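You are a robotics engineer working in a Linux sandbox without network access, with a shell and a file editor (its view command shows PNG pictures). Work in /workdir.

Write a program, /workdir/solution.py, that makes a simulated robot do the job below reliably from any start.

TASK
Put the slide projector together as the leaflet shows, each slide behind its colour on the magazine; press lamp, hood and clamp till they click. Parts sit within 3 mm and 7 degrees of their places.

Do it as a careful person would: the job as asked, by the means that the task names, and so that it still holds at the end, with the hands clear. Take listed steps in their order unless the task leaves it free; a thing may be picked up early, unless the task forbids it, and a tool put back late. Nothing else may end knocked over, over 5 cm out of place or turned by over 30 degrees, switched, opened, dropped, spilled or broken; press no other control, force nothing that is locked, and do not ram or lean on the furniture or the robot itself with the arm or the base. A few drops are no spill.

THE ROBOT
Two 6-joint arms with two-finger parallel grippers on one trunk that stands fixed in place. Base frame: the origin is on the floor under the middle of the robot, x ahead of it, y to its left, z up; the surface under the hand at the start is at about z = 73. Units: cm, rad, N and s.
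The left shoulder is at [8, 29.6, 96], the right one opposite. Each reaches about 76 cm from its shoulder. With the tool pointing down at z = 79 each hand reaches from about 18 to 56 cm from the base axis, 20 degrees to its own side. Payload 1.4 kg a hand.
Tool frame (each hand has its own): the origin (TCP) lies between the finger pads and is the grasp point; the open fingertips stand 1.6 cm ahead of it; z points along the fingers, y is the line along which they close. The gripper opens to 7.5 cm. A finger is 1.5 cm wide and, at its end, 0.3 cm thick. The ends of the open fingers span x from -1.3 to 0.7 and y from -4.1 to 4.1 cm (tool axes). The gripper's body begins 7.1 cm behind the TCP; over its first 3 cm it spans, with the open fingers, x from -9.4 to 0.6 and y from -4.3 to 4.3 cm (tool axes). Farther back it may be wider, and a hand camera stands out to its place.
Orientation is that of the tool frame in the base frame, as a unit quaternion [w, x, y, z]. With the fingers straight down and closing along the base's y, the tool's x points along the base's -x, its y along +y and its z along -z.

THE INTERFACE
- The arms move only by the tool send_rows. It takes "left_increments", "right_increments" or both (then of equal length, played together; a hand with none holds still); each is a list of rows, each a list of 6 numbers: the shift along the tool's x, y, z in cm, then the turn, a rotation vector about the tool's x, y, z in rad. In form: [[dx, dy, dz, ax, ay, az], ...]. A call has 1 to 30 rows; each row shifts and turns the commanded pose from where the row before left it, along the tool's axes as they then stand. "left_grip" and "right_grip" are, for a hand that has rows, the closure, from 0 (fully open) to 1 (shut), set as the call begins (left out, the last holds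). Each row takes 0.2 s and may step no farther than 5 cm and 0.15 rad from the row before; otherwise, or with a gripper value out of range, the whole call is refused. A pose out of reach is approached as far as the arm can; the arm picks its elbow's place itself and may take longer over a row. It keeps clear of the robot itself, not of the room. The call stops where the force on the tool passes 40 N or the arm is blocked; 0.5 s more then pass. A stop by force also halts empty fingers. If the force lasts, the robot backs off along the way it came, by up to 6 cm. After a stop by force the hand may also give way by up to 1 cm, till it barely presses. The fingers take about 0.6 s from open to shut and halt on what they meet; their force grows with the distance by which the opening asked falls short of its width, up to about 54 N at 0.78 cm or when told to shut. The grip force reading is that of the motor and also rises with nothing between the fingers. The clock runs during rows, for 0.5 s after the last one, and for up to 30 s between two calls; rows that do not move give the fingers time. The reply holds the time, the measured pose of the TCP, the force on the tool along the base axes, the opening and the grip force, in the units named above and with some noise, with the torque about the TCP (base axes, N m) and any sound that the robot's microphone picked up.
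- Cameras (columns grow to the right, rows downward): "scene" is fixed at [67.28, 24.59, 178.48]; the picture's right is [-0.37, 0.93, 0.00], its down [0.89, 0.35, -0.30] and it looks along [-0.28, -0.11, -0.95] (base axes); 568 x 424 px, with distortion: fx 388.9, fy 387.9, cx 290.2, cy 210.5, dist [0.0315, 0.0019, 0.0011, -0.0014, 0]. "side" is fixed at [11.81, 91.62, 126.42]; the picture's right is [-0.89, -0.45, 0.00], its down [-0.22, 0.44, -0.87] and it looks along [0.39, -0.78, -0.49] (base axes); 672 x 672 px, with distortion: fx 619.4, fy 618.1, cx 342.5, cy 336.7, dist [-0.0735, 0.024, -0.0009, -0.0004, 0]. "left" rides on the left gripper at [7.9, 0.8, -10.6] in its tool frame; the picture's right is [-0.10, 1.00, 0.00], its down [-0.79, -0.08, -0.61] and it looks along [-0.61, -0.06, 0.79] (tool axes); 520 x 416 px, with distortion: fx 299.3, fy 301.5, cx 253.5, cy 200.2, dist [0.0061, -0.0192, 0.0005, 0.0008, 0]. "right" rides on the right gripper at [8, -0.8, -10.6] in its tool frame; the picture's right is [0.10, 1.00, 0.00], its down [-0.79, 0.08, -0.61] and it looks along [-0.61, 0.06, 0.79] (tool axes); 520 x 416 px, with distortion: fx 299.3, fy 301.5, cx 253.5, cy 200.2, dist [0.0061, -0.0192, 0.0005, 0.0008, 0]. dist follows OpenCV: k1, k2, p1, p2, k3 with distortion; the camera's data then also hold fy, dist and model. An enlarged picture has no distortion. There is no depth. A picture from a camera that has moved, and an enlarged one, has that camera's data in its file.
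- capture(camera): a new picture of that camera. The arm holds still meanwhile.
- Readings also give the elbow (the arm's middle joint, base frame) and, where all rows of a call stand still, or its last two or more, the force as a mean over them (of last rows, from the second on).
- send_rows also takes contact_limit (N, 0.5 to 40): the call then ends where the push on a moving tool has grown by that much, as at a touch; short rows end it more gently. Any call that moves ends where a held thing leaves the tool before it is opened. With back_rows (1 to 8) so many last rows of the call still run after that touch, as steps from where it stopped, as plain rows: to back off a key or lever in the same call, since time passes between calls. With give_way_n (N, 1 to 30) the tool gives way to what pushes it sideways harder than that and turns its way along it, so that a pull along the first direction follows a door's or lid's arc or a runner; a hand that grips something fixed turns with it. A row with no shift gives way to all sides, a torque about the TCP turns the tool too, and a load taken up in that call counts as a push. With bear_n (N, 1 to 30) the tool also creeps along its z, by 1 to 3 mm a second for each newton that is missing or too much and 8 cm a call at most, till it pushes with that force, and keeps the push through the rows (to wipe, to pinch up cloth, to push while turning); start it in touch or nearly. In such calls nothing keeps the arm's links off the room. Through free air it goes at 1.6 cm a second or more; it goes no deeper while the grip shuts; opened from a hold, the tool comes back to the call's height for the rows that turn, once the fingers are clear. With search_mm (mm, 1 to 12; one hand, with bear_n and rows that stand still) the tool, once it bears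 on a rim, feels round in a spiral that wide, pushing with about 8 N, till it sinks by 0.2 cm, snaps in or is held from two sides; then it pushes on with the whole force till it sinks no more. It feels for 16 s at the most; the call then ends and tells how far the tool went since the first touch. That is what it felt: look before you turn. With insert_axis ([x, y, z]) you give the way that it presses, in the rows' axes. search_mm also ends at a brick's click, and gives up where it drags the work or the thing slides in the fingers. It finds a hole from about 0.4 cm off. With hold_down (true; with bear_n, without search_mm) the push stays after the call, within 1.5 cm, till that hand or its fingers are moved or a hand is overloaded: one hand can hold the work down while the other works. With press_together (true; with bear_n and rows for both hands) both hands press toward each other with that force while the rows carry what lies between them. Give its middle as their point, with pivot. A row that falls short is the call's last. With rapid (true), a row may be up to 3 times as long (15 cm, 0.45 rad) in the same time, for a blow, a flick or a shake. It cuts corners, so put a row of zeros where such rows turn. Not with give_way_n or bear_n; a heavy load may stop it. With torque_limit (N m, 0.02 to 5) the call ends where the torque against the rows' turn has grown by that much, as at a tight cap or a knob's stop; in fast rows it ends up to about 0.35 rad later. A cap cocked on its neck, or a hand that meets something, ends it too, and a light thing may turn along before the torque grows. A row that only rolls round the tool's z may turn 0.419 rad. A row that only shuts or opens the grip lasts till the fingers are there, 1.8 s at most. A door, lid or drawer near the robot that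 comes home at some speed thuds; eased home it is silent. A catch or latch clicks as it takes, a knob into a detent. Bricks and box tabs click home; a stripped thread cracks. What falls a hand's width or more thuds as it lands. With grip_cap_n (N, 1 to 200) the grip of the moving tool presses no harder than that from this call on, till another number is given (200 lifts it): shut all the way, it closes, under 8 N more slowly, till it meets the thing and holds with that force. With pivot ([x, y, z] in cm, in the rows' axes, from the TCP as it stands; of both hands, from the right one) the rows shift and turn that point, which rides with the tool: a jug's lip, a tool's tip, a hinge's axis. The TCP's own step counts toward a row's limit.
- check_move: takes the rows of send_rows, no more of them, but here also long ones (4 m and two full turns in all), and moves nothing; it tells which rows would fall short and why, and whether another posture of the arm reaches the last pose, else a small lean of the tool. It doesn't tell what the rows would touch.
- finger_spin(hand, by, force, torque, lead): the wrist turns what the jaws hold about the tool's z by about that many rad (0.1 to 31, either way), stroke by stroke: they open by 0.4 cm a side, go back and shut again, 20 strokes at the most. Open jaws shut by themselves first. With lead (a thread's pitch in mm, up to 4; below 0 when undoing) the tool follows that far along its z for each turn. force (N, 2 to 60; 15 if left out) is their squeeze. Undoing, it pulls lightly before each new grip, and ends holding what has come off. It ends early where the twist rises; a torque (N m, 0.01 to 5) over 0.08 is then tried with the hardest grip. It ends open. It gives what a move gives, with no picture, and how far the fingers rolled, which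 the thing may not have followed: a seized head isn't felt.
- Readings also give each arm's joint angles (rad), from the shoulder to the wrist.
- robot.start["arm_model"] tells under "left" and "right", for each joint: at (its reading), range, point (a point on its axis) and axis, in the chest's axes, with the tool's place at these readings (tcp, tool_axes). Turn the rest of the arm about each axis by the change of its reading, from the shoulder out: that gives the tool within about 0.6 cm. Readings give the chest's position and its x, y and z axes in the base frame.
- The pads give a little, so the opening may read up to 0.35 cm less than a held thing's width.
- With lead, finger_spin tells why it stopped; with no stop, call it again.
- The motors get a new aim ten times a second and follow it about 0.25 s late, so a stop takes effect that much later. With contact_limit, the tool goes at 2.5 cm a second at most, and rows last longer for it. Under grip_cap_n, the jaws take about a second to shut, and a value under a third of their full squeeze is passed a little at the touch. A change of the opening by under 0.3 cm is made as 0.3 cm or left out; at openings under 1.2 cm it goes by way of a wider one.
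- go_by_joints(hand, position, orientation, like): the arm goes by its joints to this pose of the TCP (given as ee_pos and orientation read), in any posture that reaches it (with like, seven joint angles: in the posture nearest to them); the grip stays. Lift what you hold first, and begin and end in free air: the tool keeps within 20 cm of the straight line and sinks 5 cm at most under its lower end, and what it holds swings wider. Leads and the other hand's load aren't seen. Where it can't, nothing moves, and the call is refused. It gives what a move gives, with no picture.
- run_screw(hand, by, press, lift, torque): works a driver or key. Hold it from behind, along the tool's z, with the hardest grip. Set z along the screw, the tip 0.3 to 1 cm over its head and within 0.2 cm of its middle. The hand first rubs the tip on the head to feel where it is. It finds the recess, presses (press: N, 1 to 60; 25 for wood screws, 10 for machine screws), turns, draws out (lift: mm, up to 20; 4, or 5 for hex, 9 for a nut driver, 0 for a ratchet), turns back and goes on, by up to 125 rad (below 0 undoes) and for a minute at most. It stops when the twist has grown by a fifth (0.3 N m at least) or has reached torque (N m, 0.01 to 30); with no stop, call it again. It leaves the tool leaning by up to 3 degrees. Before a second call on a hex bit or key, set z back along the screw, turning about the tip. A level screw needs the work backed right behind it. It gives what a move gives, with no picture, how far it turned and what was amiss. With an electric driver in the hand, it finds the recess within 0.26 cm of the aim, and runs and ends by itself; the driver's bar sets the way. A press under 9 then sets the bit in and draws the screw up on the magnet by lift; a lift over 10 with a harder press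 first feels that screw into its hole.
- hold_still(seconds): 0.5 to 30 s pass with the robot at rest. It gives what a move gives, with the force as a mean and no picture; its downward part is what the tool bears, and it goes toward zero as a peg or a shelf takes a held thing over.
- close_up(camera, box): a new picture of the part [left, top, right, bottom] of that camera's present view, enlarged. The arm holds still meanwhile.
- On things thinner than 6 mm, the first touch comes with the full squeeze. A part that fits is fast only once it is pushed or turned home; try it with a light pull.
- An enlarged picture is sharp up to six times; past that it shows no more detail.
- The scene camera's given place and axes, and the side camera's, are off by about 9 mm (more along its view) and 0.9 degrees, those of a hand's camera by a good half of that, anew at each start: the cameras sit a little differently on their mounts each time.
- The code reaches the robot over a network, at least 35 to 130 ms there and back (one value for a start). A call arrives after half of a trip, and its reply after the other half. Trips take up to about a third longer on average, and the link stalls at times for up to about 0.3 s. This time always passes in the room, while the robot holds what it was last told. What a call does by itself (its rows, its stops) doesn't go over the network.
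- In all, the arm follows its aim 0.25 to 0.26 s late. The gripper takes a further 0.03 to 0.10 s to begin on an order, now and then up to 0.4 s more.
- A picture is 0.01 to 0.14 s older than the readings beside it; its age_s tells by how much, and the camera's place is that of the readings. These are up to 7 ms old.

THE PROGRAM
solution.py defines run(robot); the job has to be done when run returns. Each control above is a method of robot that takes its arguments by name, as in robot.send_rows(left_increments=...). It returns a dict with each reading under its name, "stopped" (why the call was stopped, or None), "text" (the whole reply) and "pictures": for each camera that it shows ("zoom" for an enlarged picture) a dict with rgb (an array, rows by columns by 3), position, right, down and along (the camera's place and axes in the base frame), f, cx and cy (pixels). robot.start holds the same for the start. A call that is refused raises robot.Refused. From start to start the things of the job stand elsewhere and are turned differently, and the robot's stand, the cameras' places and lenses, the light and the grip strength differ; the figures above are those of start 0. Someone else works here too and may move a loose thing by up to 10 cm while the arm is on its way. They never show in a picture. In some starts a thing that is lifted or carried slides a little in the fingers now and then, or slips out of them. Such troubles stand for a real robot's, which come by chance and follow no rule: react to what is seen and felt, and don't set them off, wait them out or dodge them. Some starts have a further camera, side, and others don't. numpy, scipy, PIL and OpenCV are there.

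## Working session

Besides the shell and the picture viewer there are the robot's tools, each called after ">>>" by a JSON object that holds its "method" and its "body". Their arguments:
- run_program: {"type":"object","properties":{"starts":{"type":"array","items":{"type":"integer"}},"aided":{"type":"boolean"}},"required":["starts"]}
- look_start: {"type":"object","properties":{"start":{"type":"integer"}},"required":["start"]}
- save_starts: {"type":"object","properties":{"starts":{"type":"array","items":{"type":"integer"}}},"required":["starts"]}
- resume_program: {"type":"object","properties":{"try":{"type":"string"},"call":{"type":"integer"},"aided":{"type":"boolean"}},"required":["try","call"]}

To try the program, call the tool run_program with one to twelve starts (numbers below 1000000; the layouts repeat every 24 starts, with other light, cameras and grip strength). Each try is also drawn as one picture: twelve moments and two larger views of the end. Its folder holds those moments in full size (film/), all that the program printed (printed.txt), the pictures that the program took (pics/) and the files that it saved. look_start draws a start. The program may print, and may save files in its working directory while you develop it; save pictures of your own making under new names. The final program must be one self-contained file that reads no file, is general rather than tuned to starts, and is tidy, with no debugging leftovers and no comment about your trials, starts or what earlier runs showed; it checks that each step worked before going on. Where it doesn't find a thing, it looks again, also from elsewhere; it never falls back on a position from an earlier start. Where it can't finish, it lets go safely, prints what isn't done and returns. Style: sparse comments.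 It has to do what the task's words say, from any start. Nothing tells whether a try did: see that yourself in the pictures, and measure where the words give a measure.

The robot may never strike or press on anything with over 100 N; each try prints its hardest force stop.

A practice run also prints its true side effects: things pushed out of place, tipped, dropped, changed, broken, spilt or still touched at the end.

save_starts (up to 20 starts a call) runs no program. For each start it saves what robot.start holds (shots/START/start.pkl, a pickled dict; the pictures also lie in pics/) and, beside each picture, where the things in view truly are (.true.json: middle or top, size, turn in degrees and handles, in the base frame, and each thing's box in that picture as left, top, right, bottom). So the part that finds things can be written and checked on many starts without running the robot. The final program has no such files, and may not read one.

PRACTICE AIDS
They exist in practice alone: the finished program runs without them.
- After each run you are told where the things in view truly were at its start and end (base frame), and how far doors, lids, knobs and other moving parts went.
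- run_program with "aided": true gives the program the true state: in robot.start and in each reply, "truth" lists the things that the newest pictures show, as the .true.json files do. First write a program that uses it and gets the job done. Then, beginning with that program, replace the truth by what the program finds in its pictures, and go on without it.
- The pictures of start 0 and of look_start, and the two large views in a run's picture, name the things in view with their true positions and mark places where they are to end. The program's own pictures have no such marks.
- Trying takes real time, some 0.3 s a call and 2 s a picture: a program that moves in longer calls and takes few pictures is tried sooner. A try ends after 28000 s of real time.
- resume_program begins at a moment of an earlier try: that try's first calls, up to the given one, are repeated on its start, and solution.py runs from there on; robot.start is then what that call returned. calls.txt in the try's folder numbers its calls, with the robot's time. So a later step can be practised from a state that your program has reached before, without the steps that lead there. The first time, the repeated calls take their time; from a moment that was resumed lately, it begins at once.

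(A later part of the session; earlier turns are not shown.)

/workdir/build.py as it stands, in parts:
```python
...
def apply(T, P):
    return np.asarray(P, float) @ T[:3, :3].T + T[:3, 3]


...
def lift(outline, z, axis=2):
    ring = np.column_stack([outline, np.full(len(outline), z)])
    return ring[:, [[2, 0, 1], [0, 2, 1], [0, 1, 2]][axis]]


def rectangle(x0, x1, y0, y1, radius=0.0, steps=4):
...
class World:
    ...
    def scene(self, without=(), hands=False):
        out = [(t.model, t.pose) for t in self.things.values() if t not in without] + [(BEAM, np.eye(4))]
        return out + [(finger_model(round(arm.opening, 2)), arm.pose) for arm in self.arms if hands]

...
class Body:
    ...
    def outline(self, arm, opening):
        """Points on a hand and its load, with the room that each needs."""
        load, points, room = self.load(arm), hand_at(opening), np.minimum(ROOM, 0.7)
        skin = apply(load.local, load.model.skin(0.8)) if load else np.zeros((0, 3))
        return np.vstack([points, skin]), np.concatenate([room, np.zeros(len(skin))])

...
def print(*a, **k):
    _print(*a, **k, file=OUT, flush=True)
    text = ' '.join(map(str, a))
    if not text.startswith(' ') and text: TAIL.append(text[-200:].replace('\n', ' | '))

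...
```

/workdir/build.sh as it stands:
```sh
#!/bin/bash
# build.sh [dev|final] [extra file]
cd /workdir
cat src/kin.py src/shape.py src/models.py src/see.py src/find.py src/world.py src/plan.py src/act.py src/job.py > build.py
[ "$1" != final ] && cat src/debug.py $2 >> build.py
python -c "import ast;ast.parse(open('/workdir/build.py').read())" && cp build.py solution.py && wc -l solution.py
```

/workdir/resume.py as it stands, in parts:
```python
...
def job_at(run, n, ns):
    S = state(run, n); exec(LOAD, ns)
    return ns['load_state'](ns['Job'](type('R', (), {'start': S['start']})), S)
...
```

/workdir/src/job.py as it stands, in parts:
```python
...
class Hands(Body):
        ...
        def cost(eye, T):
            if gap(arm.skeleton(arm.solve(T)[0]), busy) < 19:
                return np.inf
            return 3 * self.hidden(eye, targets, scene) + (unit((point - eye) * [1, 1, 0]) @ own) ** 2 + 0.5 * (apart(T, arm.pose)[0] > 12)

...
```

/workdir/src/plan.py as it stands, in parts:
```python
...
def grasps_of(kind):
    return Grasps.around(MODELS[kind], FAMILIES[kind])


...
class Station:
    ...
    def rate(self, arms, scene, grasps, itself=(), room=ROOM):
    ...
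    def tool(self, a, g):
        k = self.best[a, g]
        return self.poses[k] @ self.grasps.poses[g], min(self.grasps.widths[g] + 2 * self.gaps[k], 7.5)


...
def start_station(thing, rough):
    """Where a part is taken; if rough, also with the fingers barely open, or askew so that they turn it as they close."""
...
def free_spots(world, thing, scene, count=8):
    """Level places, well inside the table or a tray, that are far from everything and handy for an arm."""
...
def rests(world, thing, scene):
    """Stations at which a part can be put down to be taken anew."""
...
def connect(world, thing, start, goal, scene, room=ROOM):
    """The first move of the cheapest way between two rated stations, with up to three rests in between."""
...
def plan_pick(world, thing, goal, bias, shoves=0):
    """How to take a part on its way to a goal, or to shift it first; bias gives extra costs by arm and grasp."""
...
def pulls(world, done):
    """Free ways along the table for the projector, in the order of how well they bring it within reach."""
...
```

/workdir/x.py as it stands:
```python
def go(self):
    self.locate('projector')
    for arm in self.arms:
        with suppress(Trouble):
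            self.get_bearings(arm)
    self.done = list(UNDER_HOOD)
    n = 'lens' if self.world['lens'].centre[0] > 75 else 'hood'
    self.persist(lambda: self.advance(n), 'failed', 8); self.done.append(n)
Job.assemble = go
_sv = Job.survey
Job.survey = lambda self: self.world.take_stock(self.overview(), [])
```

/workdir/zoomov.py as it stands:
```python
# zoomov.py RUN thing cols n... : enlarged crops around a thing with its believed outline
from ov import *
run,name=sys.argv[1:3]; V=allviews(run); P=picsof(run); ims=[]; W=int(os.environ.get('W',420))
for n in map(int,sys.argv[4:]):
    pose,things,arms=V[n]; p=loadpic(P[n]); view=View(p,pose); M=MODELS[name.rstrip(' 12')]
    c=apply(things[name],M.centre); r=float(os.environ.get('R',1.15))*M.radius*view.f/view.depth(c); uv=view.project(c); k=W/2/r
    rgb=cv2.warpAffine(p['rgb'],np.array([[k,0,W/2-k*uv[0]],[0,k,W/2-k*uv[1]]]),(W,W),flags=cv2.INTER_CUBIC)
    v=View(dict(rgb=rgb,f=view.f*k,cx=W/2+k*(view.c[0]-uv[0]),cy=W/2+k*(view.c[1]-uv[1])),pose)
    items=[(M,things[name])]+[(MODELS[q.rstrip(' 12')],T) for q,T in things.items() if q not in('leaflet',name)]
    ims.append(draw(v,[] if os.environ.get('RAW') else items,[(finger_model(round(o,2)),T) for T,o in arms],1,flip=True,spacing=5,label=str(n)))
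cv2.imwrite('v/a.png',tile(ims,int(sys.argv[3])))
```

```bash
cd /workdir && grep -E '^    @[0-9]+ r' runs/028_start77/trace.txt | head -32 | cut -c1-200; sed -n 130,258p src/see.py
```

```text
    @20 r   projector 0.49/900/c24 d=8.40,6.3;   optics tr!! 0.14/177/c3 d=0.00,0.0;   hood!! 0.09/104/c4 d=0.00,0.0;   slide tra!! 0.03/39/c5 d=0.00,0.0;   condenser!! 0.02/17/c0 d=0.00,0.0;   lamp!!
    @22 r   projector 0.54/744/c10 d=3.22,1.6;   optics tr!! 0.33/85/c4 d=0.00,0.0;   hood!! 0.10/25/c0 d=0.00,0.0;
    @24 r   slide tra!! 0.13/580/c7 d=0.00,0.0;   magazine!! 0.20/672/c1 d=0.00,0.0;   clamp!! 0.18/61/c0 d=0.00,0.0;
    @44 r   optics tr!! 0.18/520/c1 d=0.00,0.0;   condenser!! 0.08/119/c2 d=0.00,0.0;  *lamp!! 0.12/64/c1 d=0.00,0.0
    @48 r   optics tr? 0.38/109/c2 d=0.00,0.0;  *lamp!! 0.11/72/c2 d=0.00,0.0
    @87 r   projector!! 0.10/900/c4 d=0.00,0.0;   optics tr!! 0.03/117/c0 d=0.00,0.0;  *lamp!! 0.16/135/c7 d=0.00,0.0
    @91 r   projector!! 0.09/827/c0 d=0.00,0.0;   optics tr!! 0.38/39/c3 d=0.00,0.0;  *lamp!! 0.15/69/c3 d=0.00,0.0
    @100 r   projector!! 0.08/900/c4 d=0.00,0.0;   optics tr!! 0.05/25/c5 d=0.00,0.0;  *lamp!! 0.21/81/c5 d=0.00,0.0
    @155 r   projector!! 0.07/465/c0 d=0.00,0.0;   optics tr!! 0.18/472/c12 d=0.00,0.0;   hood!! 0.11/270/c8 d=0.00,0.0;   condenser!! 0.15/51/c7 d=0.00,0.0;   condenser!! 0.31/31/c1 d=0.00,0.0;  *mir
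    @159 r   projector!! 0.06/835/c0 d=0.00,0.0;   optics tr!! 0.25/359/c9 d=0.00,0.0;   hood!! 0.14/160/c8 d=0.00,0.0;   condenser!! 0.13/85/c2 d=0.00,0.0;   condenser!! 0.12/53/c0 d=0.00,0.0;  *mirr
    @167 r   projector!! 0.07/709/c0 d=0.00,0.0;   optics tr!! 0.24/385/c8 d=0.00,0.0;   hood!! 0.20/109/c8 d=0.00,0.0;   condenser!! 0.20/60/c7 d=0.00,0.0;  *mirror!! 0.15/306/c5 d=0.00,0.0
    @203 r   projector!! 0.08/780/c0 d=0.00,0.0;   optics tr!! 0.17/229/c4 d=0.00,0.0;  *condenser!! 0.10/230/c1 d=0.00,0.0
    @207 r   projector!! 0.07/718/c0 d=0.00,0.0;   optics tr!! 0.10/231/c2 d=0.00,0.0;  *condenser!! 0.03/163/c2 d=0.00,0.0
    @215 r   projector!! 0.06/693/c0 d=0.00,0.0;   optics tr!! 0.11/244/c1 d=0.00,0.0;  *condenser!! 0.05/273/c5 d=0.00,0.0
    @233 r   projector!! 0.08/658/c0 d=0.00,0.0;   optics tr!! 0.34/122/c2 d=0.00,0.0;  *condenser!! 0.08/175/c3 d=0.00,0.0
    @237 r   projector!! 0.07/660/c3 d=0.00,0.0;   optics tr!! 0.16/107/c1 d=0.00,0.0;  *condenser!! 0.04/184/c1 d=0.00,0.0
    @243 r   projector!! 0.08/679/c1 d=0.00,0.0;   optics tr!! 0.29/106/c1 d=0.00,0.0;  *condenser!! 0.09/267/c5 d=0.00,0.0
    @247 r   projector!! 0.06/664/c0 d=0.00,0.0;   optics tr!! 0.16/80/c1 d=0.00,0.0;  *condenser!! 0.09/211/c4 d=0.00,0.0
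    @258 r   projector!! 0.06/691/c2 d=0.00,0.0;   optics tr!! 0.15/76/c1 d=0.00,0.0;  *condenser!! 0.08/228/c6 d=0.00,0.0
    @264 r   projector!! 0.06/685/c2 d=0.00,0.0;   optics tr!! 0.18/81/c1 d=0.00,0.0;  *condenser!! 0.09/215/c6 d=0.00,0.0
    @272 r   projector!! 0.06/668/c0 d=0.00,0.0;   optics tr!! 0.15/92/c1 d=0.00,0.0;  *condenser!! 0.09/216/c3 d=0.00,0.0
    @280 r   projector!! 0.06/679/c2 d=0.00,0.0;   optics tr!! 0.16/80/c1 d=0.00,0.0;  *condenser!! 0.09/228/c6 d=0.00,0.0
    @286 r   projector!! 0.06/674/c0 d=0.00,0.0;   optics tr!! 0.16/85/c1 d=0.00,0.0;  *condenser!! 0.09/211/c3 d=0.00,0.0
    @293 r   projector!! 0.05/683/c0 d=0.00,0.0;   optics tr!! 0.17/82/c1 d=0.00,0.0;  *condenser!! 0.07/197/c3 d=0.00,0.0
    @302 r   optics tr!! 0.28/313/c10 d=0.00,0.0;  *condenser!! 0.12/186/c3 d=0.00,0.0
    @306 r   optics tr 0.43/248/c7 d=9.00,4.9;  *condenser!! 0.05/215/c1 d=0.00,0.0
    @343 r   optics tr!! 0.32/119/c10 d=0.00,0.0;   hood!! 0.00/0/c0 d=0.00,0.0;  *condenser!! 0.14/212/c4 d=0.00,0.0
    @347 r   optics tr!! 0.14/362/c6 d=0.00,0.0;   hood!! 0.23/57/c13 d=0.00,0.0;  *condenser!! 0.16/224/c14 d=0.00,0.0
    @367 r   projector!! 0.08/655/c1 d=0.00,0.0;   optics tr!! 0.16/90/c6 d=0.00,0.0;  *condenser!! 0.10/193/c2 d=0.00,0.0
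    @371 r   projector!! 0.06/656/c0 d=0.00,0.0;   optics tr!! 0.11/112/c1 d=0.00,0.0;  *condenser!! 0.13/23/c5 d=0.00,0.0
    @379 r   projector!! 0.06/696/c1 d=0.00,0.0;   optics tr!! 0.03/76/c0 d=0.00,0.0;  *condenser!! 0.14/54/c19 d=0.00,0.0
    @394 r   projector!! 0.07/566/c1 d=0.00,0.0;   optics tr!! 0.15/231/c11 d=0.00,0.0;  *filter!! 0.08/287/c3 d=0.00,0.0
    Q = (P - view.eye) @ view.pose[:3, :3]
    g = np.column_stack([normal, -(normal * Q[:, :2]).sum(1) / Q[:, 2]]) * (view.f / Q[:, 2:]) @ view.pose[:3, :3].T
    return np.hstack([g, np.cross(P - pivot, g)])


def peaks(profile, count=3):
    """Sub-pixel places and heights of the highest peaks of each profile."""
    a, b, c = profile[:, :-2], profile[:, 1:-1], profile[:, 2:]
    height = np.where((b >= a) & (b > c), b, 0)
    place = np.arange(b.shape[1]) - (b.shape[1] - 1) / 2 + np.clip(0.5 * (a - c) / np.minimum(a - 2 * b + c, -1e-6), -0.5, 0.5)
    best = np.argsort(-height, 1)[:, :count]
    return np.take_along_axis(place, best, 1), np.take_along_axis(height, best, 1)


def nearest(place, height, predicted, width):
    match = height * np.exp(-0.5 * ((place - predicted[:, None]) / width) ** 2)
    k = match.argmax(1)[:, None]
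    return np.take_along_axis(place, k, 1)[:, 0], np.take_along_axis(match, k, 1)[:, 0]


def spread(shift_cm, turn_deg):
    """A diagonal covariance from standard deviations of position and of rotation."""
    return np.diag(np.concatenate([np.broadcast_to(shift_cm, 3), np.radians(np.broadcast_to(turn_deg, 3))]) ** 2)


def draw_from(cov, count):
    values, vectors = np.linalg.eigh(cov)
    return np.random.default_rng(1).standard_normal((count, 6)) * np.sqrt(np.maximum(values, 0)) @ vectors.T


def guesses(view, edges, T, cov, count=6):
    """Likely motions of a model: turns and scales drawn from cov, each tried at every shift in the picture."""
    some = np.linspace(0, len(edges.index) - 1, min(len(edges.index), 160)).astype(int)
    P, uv, normal = [x[some] for x in edges.place(view, T)]
    J = np.stack([jacobian(view, P, np.tile(e, (len(P), 1)), T[:3, 3]) for e in np.eye(2)], 1)
    mean = J.mean(0)
    across = mean @ cov @ mean.T
    gain = cov @ mean.T @ np.linalg.inv(across)
    rest = draw_from(cov - gain @ mean @ cov, 120) * np.linspace(0, 1.3, 120)[:, None] ** 0.5
    warp = np.einsum('nij,rj->rni', J, rest)
    sigma = np.sqrt(across.diagonal().max())
    cell = float(np.clip(max(sigma / 14, np.sqrt((warp ** 2).mean()) / 2.5), 2, 7))
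    half, margin = int(min(2.8 * sigma, 220) / cell) + 1, int(min(np.abs(warp).max() / cell + 1, 12))
    warp = np.clip(np.rint(warp / cell).astype(int), -margin, margin) + margin
    grid = cell * np.stack(np.meshgrid(*[np.arange(-half - margin, half + margin + 1)] * 2), -1).astype(np.float32)
    slopes = view.slopes(cell)
    score = np.zeros((len(rest), 2 * half + 1, 2 * half + 1), np.float32)
    for i, k in enumerate(some):
        at = (uv[i] + grid @ (J[i] @ gain).T).astype(np.float32)
        gx, gy = [cv2.remap(g, at, None, cv2.INTER_NEAREST) for g in slopes]
        nx, ny = normal[i].astype(np.float32)
        response = strength(nx * gx + ny * gy, ny * gx - nx * gy, edges.step[k])
        response = cv2.GaussianBlur(response, (3, 3), 0.7) - 0.7 * cv2.blur(response, (9, 9))
        score += sliding_window_view(response * float(edges.weight[k]), score.shape[1:])[warp[:, i, 1], warp[:, i, 0]]
    shifts = grid[margin:-margin, margin:-margin]
    top = score.max(0) - 0.004 * edges.weight[some].sum() * ((shifts @ np.linalg.inv(across)) * shifts).sum(-1)
    rows, columns = np.nonzero(top == cv2.dilate(top, np.ones((3, 3))))
    order = np.argsort(-top[rows, columns])[:count]
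    return [gain @ shifts[r, c] + rest[score[:, r, c].argmax()] for r, c in zip(rows[order], columns[order])], cell


class Fit:
    """A pose, the share of its edges that the picture bears out, and what the picture alone tells about it."""

    def __init__(self, pose, support=0.0, count=0, info=np.zeros((6, 6)), pull=np.zeros(6), cost=0.0):
        self.pose, self.support, self.count, self.info, self.pull, self.cost = pose, support, count, info, pull, cost
        self.merit, self.colour = support - 0.004 * cost, 0.0
        self.good = count >= 25 and support > 0.39 + 6 / count and cost < 30
        self.fair = self.good or (count >= 25 and support > 0.31 + 5 / count and cost < 8)


def difference(T, start):
    return np.concatenate([T[:3, 3] - start[:3, 3], rotvec(T[:3, :3] @ start[:3, :3].T)])


def settle(view, edges, now, T, prior, width):
    """One robust step from the pose now toward the nearest edges, narrowing as it goes."""
    P, uv, normal = edges.place(view, now)
    J, offset, delta = jacobian(view, P, normal, now[:3, 3]), difference(now, T), np.zeros(6)
    place, height = peaks(edges.profiles(view, uv, normal, int(2.5 * width) + 1), 4)
    weight = edges.weight * min(0.5, 60 / edges.weight.sum())
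    for width in np.geomspace(width, 1.0, 7):
        found, trust = nearest(place, height, J @ delta, width)
        w = weight * trust / width
        info = (J.T * w) @ J
        delta = np.linalg.solve(info + prior, (J.T * w) @ found - prior @ offset)
    support = edges.weight @ nearest(place, height, J @ delta, 1.3)[1] / edges.weight.sum()
    pull = prior @ (offset + delta)
    return Fit(moved(now, delta), support, len(J), info, pull, pull @ (offset + delta))


def fit(view, model, T, cov, others=(), riders=(), start=None, spacing=4.0):
    """Pose of a model from its edges in a view, given a guess T and that guess's covariance."""
    prior, start = np.linalg.inv(cov), T if start is None else start
    edges_at = lambda P: Edges(view, model, P, [*others, *((m, P @ local) for m, local in riders)], spacing)
    edges = edges_at(start)
    if len(edges.index) < 12:
        return Fit(T)
    deltas, cell = guesses(view, edges, start, cov)
    found = [settle(view, edges, moved(start, delta), T, prior, 1.3 * cell) for delta in [np.zeros(6), *deltas]]
    found = sorted(found, key=lambda f: -f.merit)[:3]
    best = max((settle(view, edges, f.pose, T, prior, 3.0) for f in found), key=lambda f: f.merit)
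    for _ in range(3):
        edges, before = edges_at(best.pose), best.pose
        if len(edges.index) < 12:
            return Fit(T)
        best = settle(view, edges, before, T, prior, 2.2)
        if np.abs(edges.place(view, best.pose)[1] - edges.place(view, before)[1]).max() < 1.0:
            break
    return best


def stitch(wide, tiles):
    """One picture made of enlarged parts of a fixed camera's view, with the plain picture filling the gaps."""
    f, size = tiles[0]['f'], np.array(tiles[0]['rgb'].shape[1::-1])
    centres = np.array([[t['cx'], t['cy']] for t in tiles])
    c = centres.max(0)
    shape = tuple((c - centres.min(0) + size).astype(int).tolist())
    own = np.array([[wide['f'], 0, wide['cx']], [0, wide.get('fy', wide['f']), wide['cy']], [0, 0, 1]])
    maps = cv2.initUndistortRectifyMap(own, np.array(wide.get('dist', np.zeros(5))), None, np.array([[f, 0, c[0]], [0, f, c[1]], [0, 0, 1]]), shape, cv2.CV_32FC1)
    rgb = cv2.remap(wide['rgb'], *maps, cv2.INTER_LINEAR, borderMode=cv2.BORDER_REPLICATE)
    plain = rgb.copy()
    for tile, centre in zip(tiles, centres):
        k = f / tile['f']
        A = np.column_stack([k * np.eye(2), c - k * centre])
        same = cv2.warpAffine(plain, A, tuple(size.tolist()), flags=cv2.WARP_INVERSE_MAP, borderMode=cv2.BORDER_REPLICATE)
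        gain = np.median((same[::4, ::4] + 0.5) / (tile['rgb'][::4, ::4] + 0.5), axis=(0, 1))
        cv2.warpAffine(np.clip(tile['rgb'] * gain, 0, 255).astype(np.uint8), A, shape, rgb, cv2.INTER_LINEAR, cv2.BORDER_TRANSPARENT)
    return dict(rgb=rgb, f=f, cx=c[0], cy=c[1])
```

```bash
cd /workdir && grep -E '^    @[0-9]+ l' runs/028_start77/trace.txt | grep projector | head -6 | cut -c1-200; echo; for r in runs/02[2378]_*; do echo -n "$r: "; for s in l r; do grep -E "^    @[0-9]+ $s" $r/trace.txt | head -3 | awk '{for(i=3;i<=NF;i++) if ($i ~ /^d=/) {printf "%s %s  ", $(i-1), $i; break}}'; echo -n "| "; done; echo; done | sed 's/runs.//; s/start//; s/d=//g; s/;//g' | cut -c1-190
```

```text
    @13 l   projector 0.57/900/c1 d=2.84,4.3;   magazine 0.64/243/c0 d=0.13,0.8;   optics tr 0.67/148/c0 d=0.08,0.1;   slide tra 0.71/125/c0 d=0.05,0.1;
    @15 l   projector 0.56/900/c1 d=0.39,0.5;   slide tra 0.68/163/c1 d=0.08,0.1;   magazine 0.62/206/c0 d=0.01,0.3;
    @17 l   optics tr 0.66/617/c0 d=0.27,0.3;   projector!! 0.03/319/c0 d=0.00,0.0;   hood 0.68/165/c1 d=0.38,0.2;   condenser 0.75/114/c1 d=0.05,0.5;   lamp 0.68/94/c0 d=0.09,1.7;   condenser 0.69/43
    @28 l   slide tra 0.69/150/c0 d=0.26,0.2;   optics tr 0.66/128/c1 d=0.19,0.2;  *projector!! 0.08/900/c0 d=0.00,0.0
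    @30 l   slide tra 0.69/170/c0 d=0.15,0.1;   magazine 0.61/230/c0 d=0.01,0.2;  *projector 0.53/900/c5 d=7.24,4.1
    @32 l   optics tr 0.68/321/c1 d=0.30,0.2;   condenser 0.66/163/c0 d=0.05,0.3;   projector 0.69/72/c1 d=0.21,0.1;  *lamp 0.68/179/c0 d=0.01,1.3

022_48: 0.52/900/c1 0.85,2.9  0.54/900/c1 0.41,0.3  0.70/521/c1 0.34,0.3  | 0.51/900/c0 0.38,2.1  0.54/900/c1 0.24,0.3  0.62/494/c1 0.31,0.5  | 
022_49: 0.50/900/c1 1.14,3.5  0.49/900/c2 0.79,0.5  0.66/482/c0 0.14,0.2  | 0.56/900/c1 1.60,2.8  0.58/900/c1 0.22,0.2  0.66/592/c1 0.44,0.5  | 
022_50: 0.48/900/c4 4.81,7.5  0.56/900/c2 0.72,0.5  0.73/386/c2 0.66,0.6  | 0.53/900/c1 1.02,1.8  0.62/846/c0 0.53,0.4  0.68/564/c1 0.27,0.3  | 
022_52: 0.51/900/c0 1.59,3.1  0.57/900/c2 0.70,0.3  0.69/499/c1 0.46,0.6  | 0.58/900/c1 1.10,3.5  0.62/900/c0 0.17,0.1  0.73/625/c1 0.14,0.4  | 
022_53: 0.56/900/c1 1.42,4.0  0.55/900/c2 0.69,0.3  0.71/576/c0 0.28,0.2  | 0.54/900/c1 1.16,3.8  0.57/900/c1 0.23,0.4  0.62/616/c2 0.45,0.8  | 
022_54: 0.56/900/c2 2.04,4.6  0.62/900/c2 0.80,0.5  0.72/515/c0 0.27,0.3  | 0.58/900/c1 1.58,3.6  0.56/900/c0 0.16,0.1  0.70/482/c0 0.16,0.3  | 
022_55: 0.52/900/c0 1.93,2.5  0.51/900/c1 0.08,0.4  0.66/525/c1 0.34,0.5  | 0.53/900/c2 2.88,4.9  0.55/900/c2 0.56,0.4  0.67/483/c1 0.25,0.2  | 
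022_56: 0.54/900/c0 1.04,2.3  0.57/900/c1 0.23,0.3  0.70/461/c0 0.15,0.2  | 0.58/900/c0 1.15,1.9  0.62/900/c0 0.06,0.3  0.68/546/c1 0.23,0.5  | 
022_57: 0.45/900/c0 0.57,1.3  0.48/900/c1 0.36,0.4  0.64/553/c1 0.45,0.7  | 0.53/900/c2 2.30,4.9  0.54/900/c1 0.28,0.3  0.65/454/c1 0.42,0.6  | 
022_58: 0.54/900/c1 0.99,1.6  0.58/900/c2 0.71,0.6  0.71/571/c0 0.18,0.2  | 0.57/900/c0 0.22,0.9  0.59/900/c0 0.19,0.2  0.63/507/c1 0.37,0.6  | 
022_59: 0.55/900/c0 1.74,2.1  0.62/900/c1 0.21,0.4  0.69/515/c1 0.50,0.6  | 0.57/900/c2 2.85,4.9  0.57/900/c1 0.41,0.4  0.68/537/c1 0.44,0.6  | 
022_60: 0.58/900/c3 0.83,4.6  0.62/900/c1 0.26,0.7  0.72/468/c1 0.30,0.5  | 0.51/900/c1 2.72,3.8  0.57/900/c1 0.22,0.4  0.64/749/c2 0.88,0.5  | 
023_51: 0.45/900/c2 1.03,4.9  0.48/900/c2 0.54,0.3  0.66/491/c0 0.25,0.3  | 0.57/900/c1 2.63,4.3  0.61/900/c1 0.27,0.4  0.71/624/c1 0.39,0.5  | 
023_61: | | 
023_62: | | 
023_63: 0.55/900/c1 0.87,1.9  0.60/900/c1 0.30,0.4  0.67/539/c0 0.25,0.4  | 0.58/900/c2 2.14,5.5  0.64/899/c1 0.42,0.5  0.68/737/c1 0.38,0.4  | 
023_64: 0.52/900/c1 1.03,4.4  0.54/900/c1 0.41,0.5  0.66/543/c1 0.60,0.4  | 0.52/900/c1 0.93,1.7  0.59/900/c2 0.36,0.6  0.72/582/c1 0.22,0.6  | 
023_65: 0.54/900/c2 2.63,5.0  0.57/900/c1 0.59,0.3  0.72/564/c1 0.42,0.7  | 0.57/900/c0 1.34,2.5  0.59/900/c0 0.24,0.2  0.72/550/c1 0.41,0.5  | 
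023_66: 0.54/900/c3 1.25,3.3  0.55/900/c1 0.66,0.4  0.68/567/c1 0.20,0.2  | 0.56/900/c0 1.80,1.5  0.59/900/c0 0.13,0.2  0.64/659/c1 0.44,0.5  | 
023_67: | | 
023_68: 0.57/900/c0 0.78,0.9  0.61/900/c0 0.30,0.5  0.70/476/c1 0.29,0.3  | 0.56/900/c0 0.36,2.8  0.52/900/c0 0.23,0.3  0.68/533/c1 0.47,0.5  | 
023_69: 0.55/900/c2 3.04,5.8  0.55/900/c0 0.36,0.3  0.69/529/c0 0.27,0.3  | 0.50/900/c3 3.79,5.9  0.55/887/c2 0.71,0.5  0.59/741/c1 0.27,0.5  | 
023_70: 0.43/900/c1 0.89,4.1  0.48/900/c2 0.34,0.3  0.58/660/c1 0.51,0.6  | 0.38/900/c16 0.00,0.0  0.12/900/c1 0.00,0.0  0.63/691/c1 0.66,0.7  | 
023_71: 0.50/900/c1 1.90,4.8  0.55/900/c1 0.33,0.2  0.67/524/c2 0.59,0.5  | 0.54/900/c2 1.02,6.1  0.55/900/c1 0.25,0.3  0.58/582/c1 0.57,0.5  | 
027_49: 0.51/900/c1 1.14,3.6  0.50/900/c2 0.78,0.5  0.66/481/c0 0.18,0.2  | 0.56/900/c1 1.69,3.0  0.58/900/c1 0.28,0.3  0.67/583/c1 0.53,0.6  | 
027_53: 0.57/900/c1 1.46,4.0  0.55/900/c2 0.70,0.3  0.71/571/c0 0.33,0.3  | 0.54/900/c1 1.14,3.8  0.57/900/c1 0.12,0.3  0.63/610/c2 0.44,0.8  | 
027_64: 0.47/900/c1 0.92,4.6  0.53/900/c1 0.44,0.6  0.67/543/c2 0.71,0.7  | 0.52/900/c1 0.80,1.6  0.58/900/c2 0.39,0.6  0.72/588/c1 0.30,0.6  | 
027_66: 0.54/900/c3 1.34,3.1  0.56/900/c0 0.24,0.3  0.67/591/c1 0.44,0.4  | 0.56/900/c0 1.81,1.5  0.58/900/c1 0.16,0.2  0.64/661/c1 0.49,0.6  | 
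027_70: 0.42/900/c1 0.92,4.2  0.47/900/c2 0.34,0.3  0.58/654/c1 0.52,0.6  | 0.57/900/c1 1.94,3.0  0.59/900/c1 0.27,0.3  0.63/680/c1 0.55,0.9  | 
027_71: 0.50/900/c1 1.86,4.8  0.54/900/c1 0.28,0.2  0.67/524/c1 0.57,0.4  | 0.52/900/c2 1.03,6.1  0.55/900/c1 0.23,0.3  0.59/591/c1 0.60,0.5  | 
028_77: 0.57/900/c1 2.84,4.3  0.56/900/c1 0.39,0.5  0.66/617/c0 0.27,0.3  | 0.49/900/c24 8.40,6.3  0.54/744/c10 3.22,1.6  0.13/580/c7 0.00,0.0  | 
028_85: 0.56/900/c1 1.28,3.3  0.58/900/c1 0.22,0.2  0.68/523/c1 0.15,0.5  | 0.57/900/c1 0.57,1.8  0.56/900/c1 0.14,0.3  0.60/705/c0 0.20,0.4  | 
028_86: 0.52/900/c1 1.41,5.0  0.59/900/c1 0.38,0.3  0.65/404/c1 0.49,0.5  | 0.57/900/c1 1.40,3.2  0.61/900/c1 0.35,0.2  0.74/592/c0 0.26,0.3  | 
028_88: 0.53/900/c1 0.50,4.8  0.54/900/c0 0.11,0.2  0.69/512/c0 0.23,0.4  | 0.54/900/c1 1.45,1.7  0.62/900/c2 0.48,0.7  0.71/605/c1 0.33,0.7  | 
028_90: 0.52/900/c3 0.90,5.1  0.54/900/c0 0.31,0.3  0.65/557/c0 0.20,0.1  | 0.57/900/c0 0.65,1.2  0.61/701/c1 0.25,0.3  0.61/522/c0 0.23,0.4  | 
028_91: 0.46/900/c1 1.00,3.6  0.50/900/c1 0.54,0.4  0.66/532/c0 0.34,0.5  | 0.54/900/c2 1.61,5.3  0.62/892/c1 0.24,0.5  0.69/550/c0 0.17,0.2  | 
028_93: 0.55/900/c2 3.15,5.8  0.55/900/c0 0.31,0.2  0.69/530/c1 0.38,0.6  | 0.54/900/c5 3.57,6.4  0.58/900/c2 0.55,0.5  0.63/736/c2 0.58,0.8  | 
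028_94: 0.57/900/c1 1.27,3.5  0.54/900/c0 0.20,0.2  0.67/642/c1 0.38,0.5  | 0.56/900/c1 1.30,3.1  0.57/900/c1 0.27,0.3  0.60/699/c1 0.31,0.5  | 
028_95: 0.53/900/c1 1.34,5.1  0.59/900/c0 0.24,0.2  0.70/515/c0 0.23,0.2  | 0.61/900/c2 0.59,6.7  0.62/900/c0 0.17,0.2  0.66/521/c1 0.38,0.5  | 
```

```bash
cd /workdir && export OMP_NUM_THREADS=1 OPENBLAS_NUM_THREADS=1 && W=520 R=1.5 python zoomov.py runs/028_start90 lens 2 373 375; cat > t28.py <<'E'
from lib import *
import resume
np.set_printoptions(precision=2,suppress=True,linewidth=200)
J=resume.job_at('028_start90',375,globals()); W=J.world; t=W['lens']; g=grasps_of('lens')
print(t.pose); print(g.poses[654], g.costs[654])
goal=J.goal(t); m=plan_pick(W,t,goal,0); T,o=m.first.tool(m.a,m.g); print(m.g,m.cost,T,o)
tot=m.first.cost+g.costs
for w in (3.82,4.36,4.3):
    for a in (0,1):
        k=np.flatnonzero(g.widths==w); j=k[tot[a,k].argmin()]; print(w,a,'start',tot[a,j].round(2),'direct',(tot+goal.cost)[a,k].min().round(2))
E
python t28.py
```

```text
[[-0.41 -0.91  0.02 67.55]
 [ 0.91 -0.41  0.01 -3.98]
 [-0.    0.03  1.   75.94]
 [ 0.    0.    0.    1.  ]]
[[ 0.97 -0.   -0.26  3.64]
 [ 0.   -1.    0.    0.  ]
 [-0.26 -0.   -0.97  1.08]
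 [ 0.    0.    0.    1.  ]] 1.2005176380902052
654 2.3364406217809632 [[-0.25  0.7   0.67 65.41]
 [ 0.95  0.32  0.02 -0.96]
 [-0.2   0.64 -0.74 76.76]
 [ 0.    0.    0.    1.  ]] 5.2
3.82 0 start 2.33 direct inf
3.82 1 start 1.37 direct inf
4.36 0 start 1.84 direct inf
4.36 1 start inf direct inf
4.3 0 start 1.97 direct inf
4.3 1 start 2.05 direct 2.34
```

View /workdir/v/a.png

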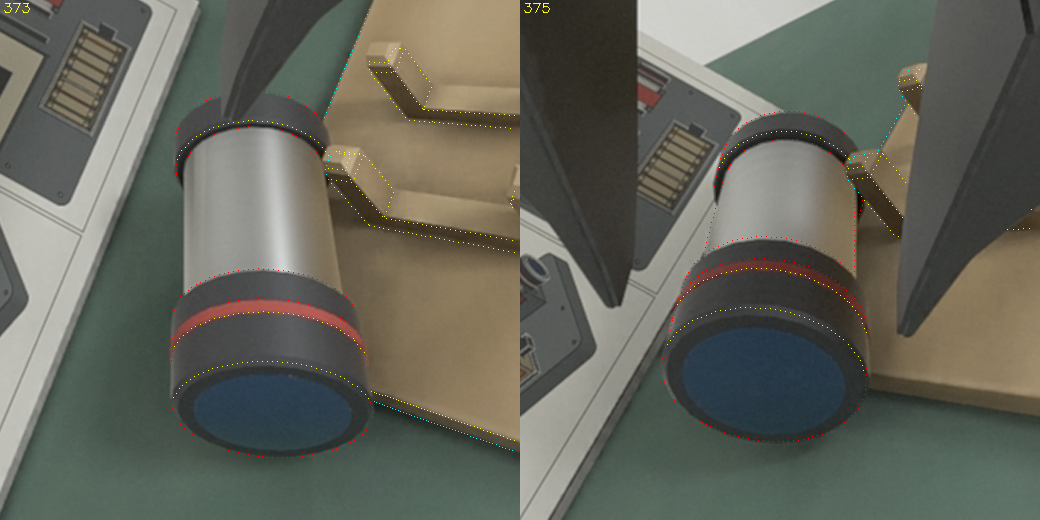

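```bash
cd /workdir && export OMP_NUM_THREADS=1 OPENBLAS_NUM_THREADS=1; grep -n 'stock @' runs/028_start94/trace.txt | sed -n 5,8p; cat > t28.py <<'E'
from lib import *
import resume
np.set_printoptions(precision=2,suppress=True,linewidth=200)
n=int(sys.argv[1])
J=resume.job_at('028_start94',n,globals()); W=J.world; t=W['hood']; g=grasps_of('hood')
print(t.centre, W['projector'].centre, W.outline[:,0].min())
print([round(cv2.pointPolygonTest(np.float32(W.outline[:, :2]), (float(P[0]), float(P[1])), True),1) for P in apply(W['projector'].pose,lift(rectangle(-13.2,13.2,-8.5,8.5),0))])
goal=J.goal(t); sc=W.scene([t]); goal.rate(W.arms,sc,g)
st=start_station(t,False).rate(W.arms,sc,g,[(t.model,t.pose)])
print('start',st.cost.min(1),'goal',goal.cost.min(1),np.isfinite(goal.cost).sum(1))
for a,k in zip(*np.nonzero(np.isfinite(goal.cost))): print(a,k,goal.cost[a,k].round(2),g.poses[k][:3,3],g.poses[k][:3,2],g.poses[k][:3,0])
m=connect(W,t,st,goal,sc); print(m.cost)
R=rests(W,t,sc); print(len(R),[tuple(P[:2]) for P in free_spots(W,t,sc)])
print([tuple(s[:2]) for s in islice(pulls(W,J.done),10)])
E
python t28.py $(grep 'stock @' runs/028_start94/trace.txt | sed -n 7p | sed 's/.*@//') | head -40 | sed 's/np.float64//g'
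```

```text
487:  stock @369
507:  stock @386
527:  stock @403
547:  stock @420
[59.4  31.35 77.99] [52.55  1.19 77.78] 38.59225580604857
[18.5, 25.6, 9.3, 2.1]
start [0.02  inf] goal [ inf 0.69] [ 0 42]
1 36 1.21 [-3.35  0.    8.25] [-0.87  0.   -0.5 ] [ 0.5   0.   -0.87]
1 75 1.02 [-2.25  0.    8.25] [-0.87  0.   -0.5 ] [ 0.5   0.   -0.87]
1 113 1.42 [-1.08  0.    8.35] [-0.79  0.   -0.61] [ 0.61  0.   -0.79]
1 114 0.94 [-1.05  0.    8.25] [-0.87  0.   -0.5 ] [ 0.5   0.   -0.87]
1 115 1.83 [-1.03  0.    8.15] [-0.92  0.   -0.38] [ 0.38  0.   -0.92]
1 152 1.03 [0.22 0.   8.35] [-0.79  0.   -0.61] [ 0.61  0.   -0.79]
1 153 0.93 [0.25 0.   8.25] [-0.87  0.   -0.5 ] [ 0.5   0.   -0.87]
1 191 0.77 [1.72 0.   8.35] [-0.79  0.   -0.61] [ 0.61  0.   -0.79]
1 192 0.93 [1.75 0.   8.25] [-0.87  0.   -0.5 ] [ 0.5   0.   -0.87]
1 193 2.55 [1.77 0.   8.15] [-0.92  0.   -0.38] [ 0.38  0.   -0.92]
1 229 1.27 [2.87 0.   8.44] [-0.71  0.   -0.71] [ 0.71  0.   -0.71]
1 230 0.69 [2.92 0.   8.35] [-0.79  0.   -0.61] [ 0.61  0.   -0.79]
1 231 0.93 [2.95 0.   8.25] [-0.87  0.   -0.5 ] [ 0.5   0.   -0.87]
1 232 1.83 [2.97 0.   8.15] [-0.92  0.   -0.38] [ 0.38  0.   -0.92]
1 267 1.18 [-3.17  0.    8.29] [-0.87  0.   -0.5 ] [ 0.5   0.   -0.87]
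1 303 1.21 [-3.17  0.    8.64] [-0.87  0.   -0.5 ] [ 0.5   0.   -0.87]
1 339 1.0 [-2.07  0.    8.29] [-0.87  0.   -0.5 ] [ 0.5   0.   -0.87]
1 375 1.02 [-2.07  0.    8.64] [-0.87  0.   -0.5 ] [ 0.5   0.   -0.87]
1 410 1.38 [-0.96  0.    8.41] [-0.79  0.   -0.61] [ 0.61  0.   -0.79]
1 411 0.93 [-0.87  0.    8.29] [-0.87  0.   -0.5 ] [ 0.5   0.   -0.87]
1 412 1.83 [-0.8   0.    8.17] [-0.92  0.   -0.38] [ 0.38  0.   -0.92]
1 445 1.44 [-0.96  0.    8.76] [-0.79  0.   -0.61] [ 0.61  0.   -0.79]
1 446 0.94 [-0.87  0.    8.64] [-0.87  0.   -0.5 ] [ 0.5   0.   -0.87]
1 447 1.25 [-0.8   0.    8.52] [-0.92  0.   -0.38] [ 0.38  0.   -0.92]
1 480 1.01 [0.34 0.   8.41] [-0.79  0.   -0.61] [ 0.61  0.   -0.79]
1 481 0.93 [0.43 0.   8.29] [-0.87  0.   -0.5 ] [ 0.5   0.   -0.87]
1 516 1.05 [0.34 0.   8.76] [-0.79  0.   -0.61] [ 0.61  0.   -0.79]
1 517 0.93 [0.43 0.   8.64] [-0.87  0.   -0.5 ] [ 0.5   0.   -0.87]
1 551 0.76 [1.84 0.   8.41] [-0.79  0.   -0.61] [ 0.61  0.   -0.79]
1 552 0.93 [1.93 0.   8.29] [-0.87  0.   -0.5 ] [ 0.5   0.   -0.87]
1 553 2.03 [2.   0.   8.17] [-0.92  0.   -0.38] [ 0.38  0.   -0.92]
1 587 0.78 [1.84 0.   8.76] [-0.79  0.   -0.61] [ 0.61  0.   -0.79]
1 588 0.93 [1.93 0.   8.64] [-0.87  0.   -0.5 ] [ 0.5   0.   -0.87]
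1 589 1.82 [2.   0.   8.52] [-0.92  0.   -0.38] [ 0.38  0.   -0.92]
1 621 1.26 [2.94 0.   8.51] [-0.71  0.   -0.71] [ 0.71  0.   -0.71]
1 622 0.69 [3.04 0.   8.41] [-0.79  0.   -0.61] [ 0.61  0.   -0.79]
1 623 0.93 [3.13 0.   8.29] [-0.87  0.   -0.5 ] [ 0.5   0.   -0.87]
```

```bash
cd /workdir && export OMP_NUM_THREADS=1 OPENBLAS_NUM_THREADS=1 && sed -i '/^for a,k in/d' t28.py && python t28.py 403 | tail -3 | sed 's/np.float64//g; s/[()]//g'; python -c "
import cv2
im=cv2.imread('runs/028_start94/stock403.jpg'); k=1000/max(im.shape); cv2.imwrite('v/a.png',cv2.resize(im,None,fx=k,fy=k,interpolation=cv2.INTER_AREA))"
```

```text
inf
222 [61.0, 36.0, 53.0, 50.0, 47.0, 52.0, 51.0, 56.0, 47.0, 60.0, 59.0, 48.0, 57.0, 54.0, 47.0, 66.0, 57.0, 32.0, 63.0, 30.0, 47.0, 46.0, 63.0, 52.0, 55.0, 60.0, 61.0, 58.0, 53.0, 66.0, 59.0, 64.0]
[-0.0, 0.0, -1.0, 0.0, -1.0, -2.0, -0.0, -2.0, -1.0, 2.0, -0.0, 2.0]
```

View /workdir/v/a.png

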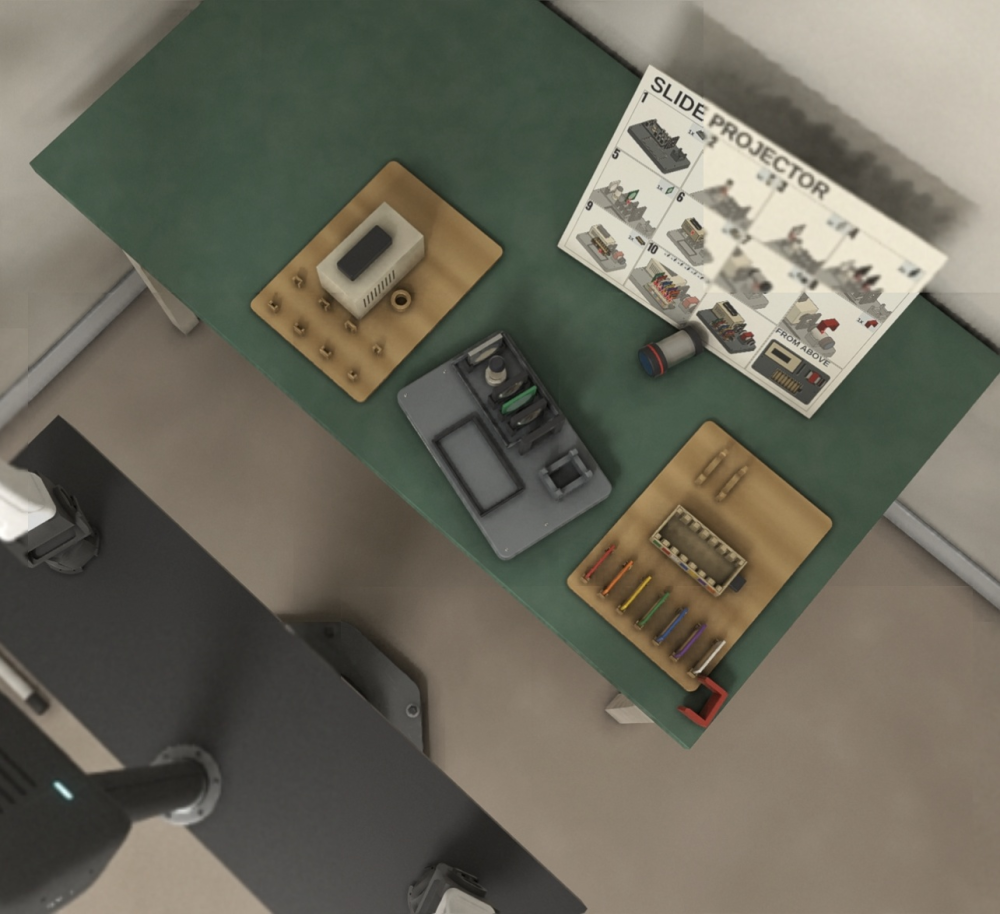

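```bash
cd /workdir && for r in 027_start64 028_start88 028_start90 028_start94 028_start95 028_start77; do echo $r; grep -A9 '^shove hood F=4' runs/$r/trace.txt | grep -E '^shove|^    #' | awk '/^shove/{n++; k=0; next} {k++; if (n<=3 && (k==2||k==3)) printf "%s | ", substr($0,index($0,"["),48); if (n<=3 && k==3) print ""}' | cut -c1-200; done
```

```text
027_start64
[66.73, 26.46, 82.09] F[0.3, -0.6, 0.2] op=0.0/4 | [59.01, 26.38, 81.76] F[2.8, -0.6, 3.0] op=0.0/4 | 
028_start88
[66.79, 26.54, 82.06] F[-2.2, -0.4, 1.0] op=0.0/ | [59.11, 26.24, 81.75] F[1.6, -0.1, 4.2] op=0.0/3 | 
[66.76, 25.3, 82.51] F[0.5, -0.1, 1.4] op=0.0/31 | [59.55, 27.98, 81.84] F[1.6, -1.6, 2.6] op=0.0/3 | 
[66.77, 24.76, 82.45] F[4.9, -1.5, -0.9] op=0.04 | [59.63, 27.21, 81.91] F[1.4, -1.0, 4.4] op=0.02/ | 
028_start90
[70.94, 51.55, 81.51] F[-1.0, -1.1, 0.2] op=0.0/ | [62.06, 48.29, 77.99] F[-0.5, -0.3, 0.3] op=0.0/ | 
[70.8, 51.38, 81.69] F[-1.4, -0.2, 0.0] op=0.0/9 | [61.75, 48.0, 78.11] F[0.4, -0.9, 0.2] op=0.0/9. | 
[70.38, 50.8, 81.59] F[-1.3, -0.6, 0.3] op=0.0/2 | [61.16, 47.45, 78.01] F[-1.4, 0.0, -0.8] op=0.0/ | 
028_start94
[71.15, 24.61, 83.18] F[-0.8, -0.3, 0.0] op=0.0/ | [65.64, 29.44, 82.05] F[2.5, -0.7, 3.5] op=0.0/2 | 
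[75.88, 33.89, 82.32] F[2.2, 0.0, -0.3] op=0.0/7 | [70.58, 31.49, 81.46] F[1.0, 0.6, 4.2] op=0.0/7. | 
[77.61, 28.72, 82.39] F[1.2, -0.3, 0.0] op=0.0/3 | [70.99, 31.21, 81.95] F[2.3, -1.3, 4.7] op=0.0/3 | 
028_start95
[68.87, 32.95, 83.8] F[4.4, -1.1, 0.1] op=0.0/34 | [61.43, 35.8, 82.88] F[3.1, -0.8, 4.0] op=0.0/34 | 
028_start77
[73.85, 32.03, 83.59] F[1.0, 0.1, -0.5] op=0.0/3 | [70.78, 39.24, 83.17] F[2.2, -0.9, 3.5] op=0.0/3 | 
[73.97, 32.54, 83.65] F[-0.4, -0.9, -0.3] op=0.0 | [70.78, 39.8, 83.18] F[2.8, 0.2, 3.1] op=0.0/25. | 
```

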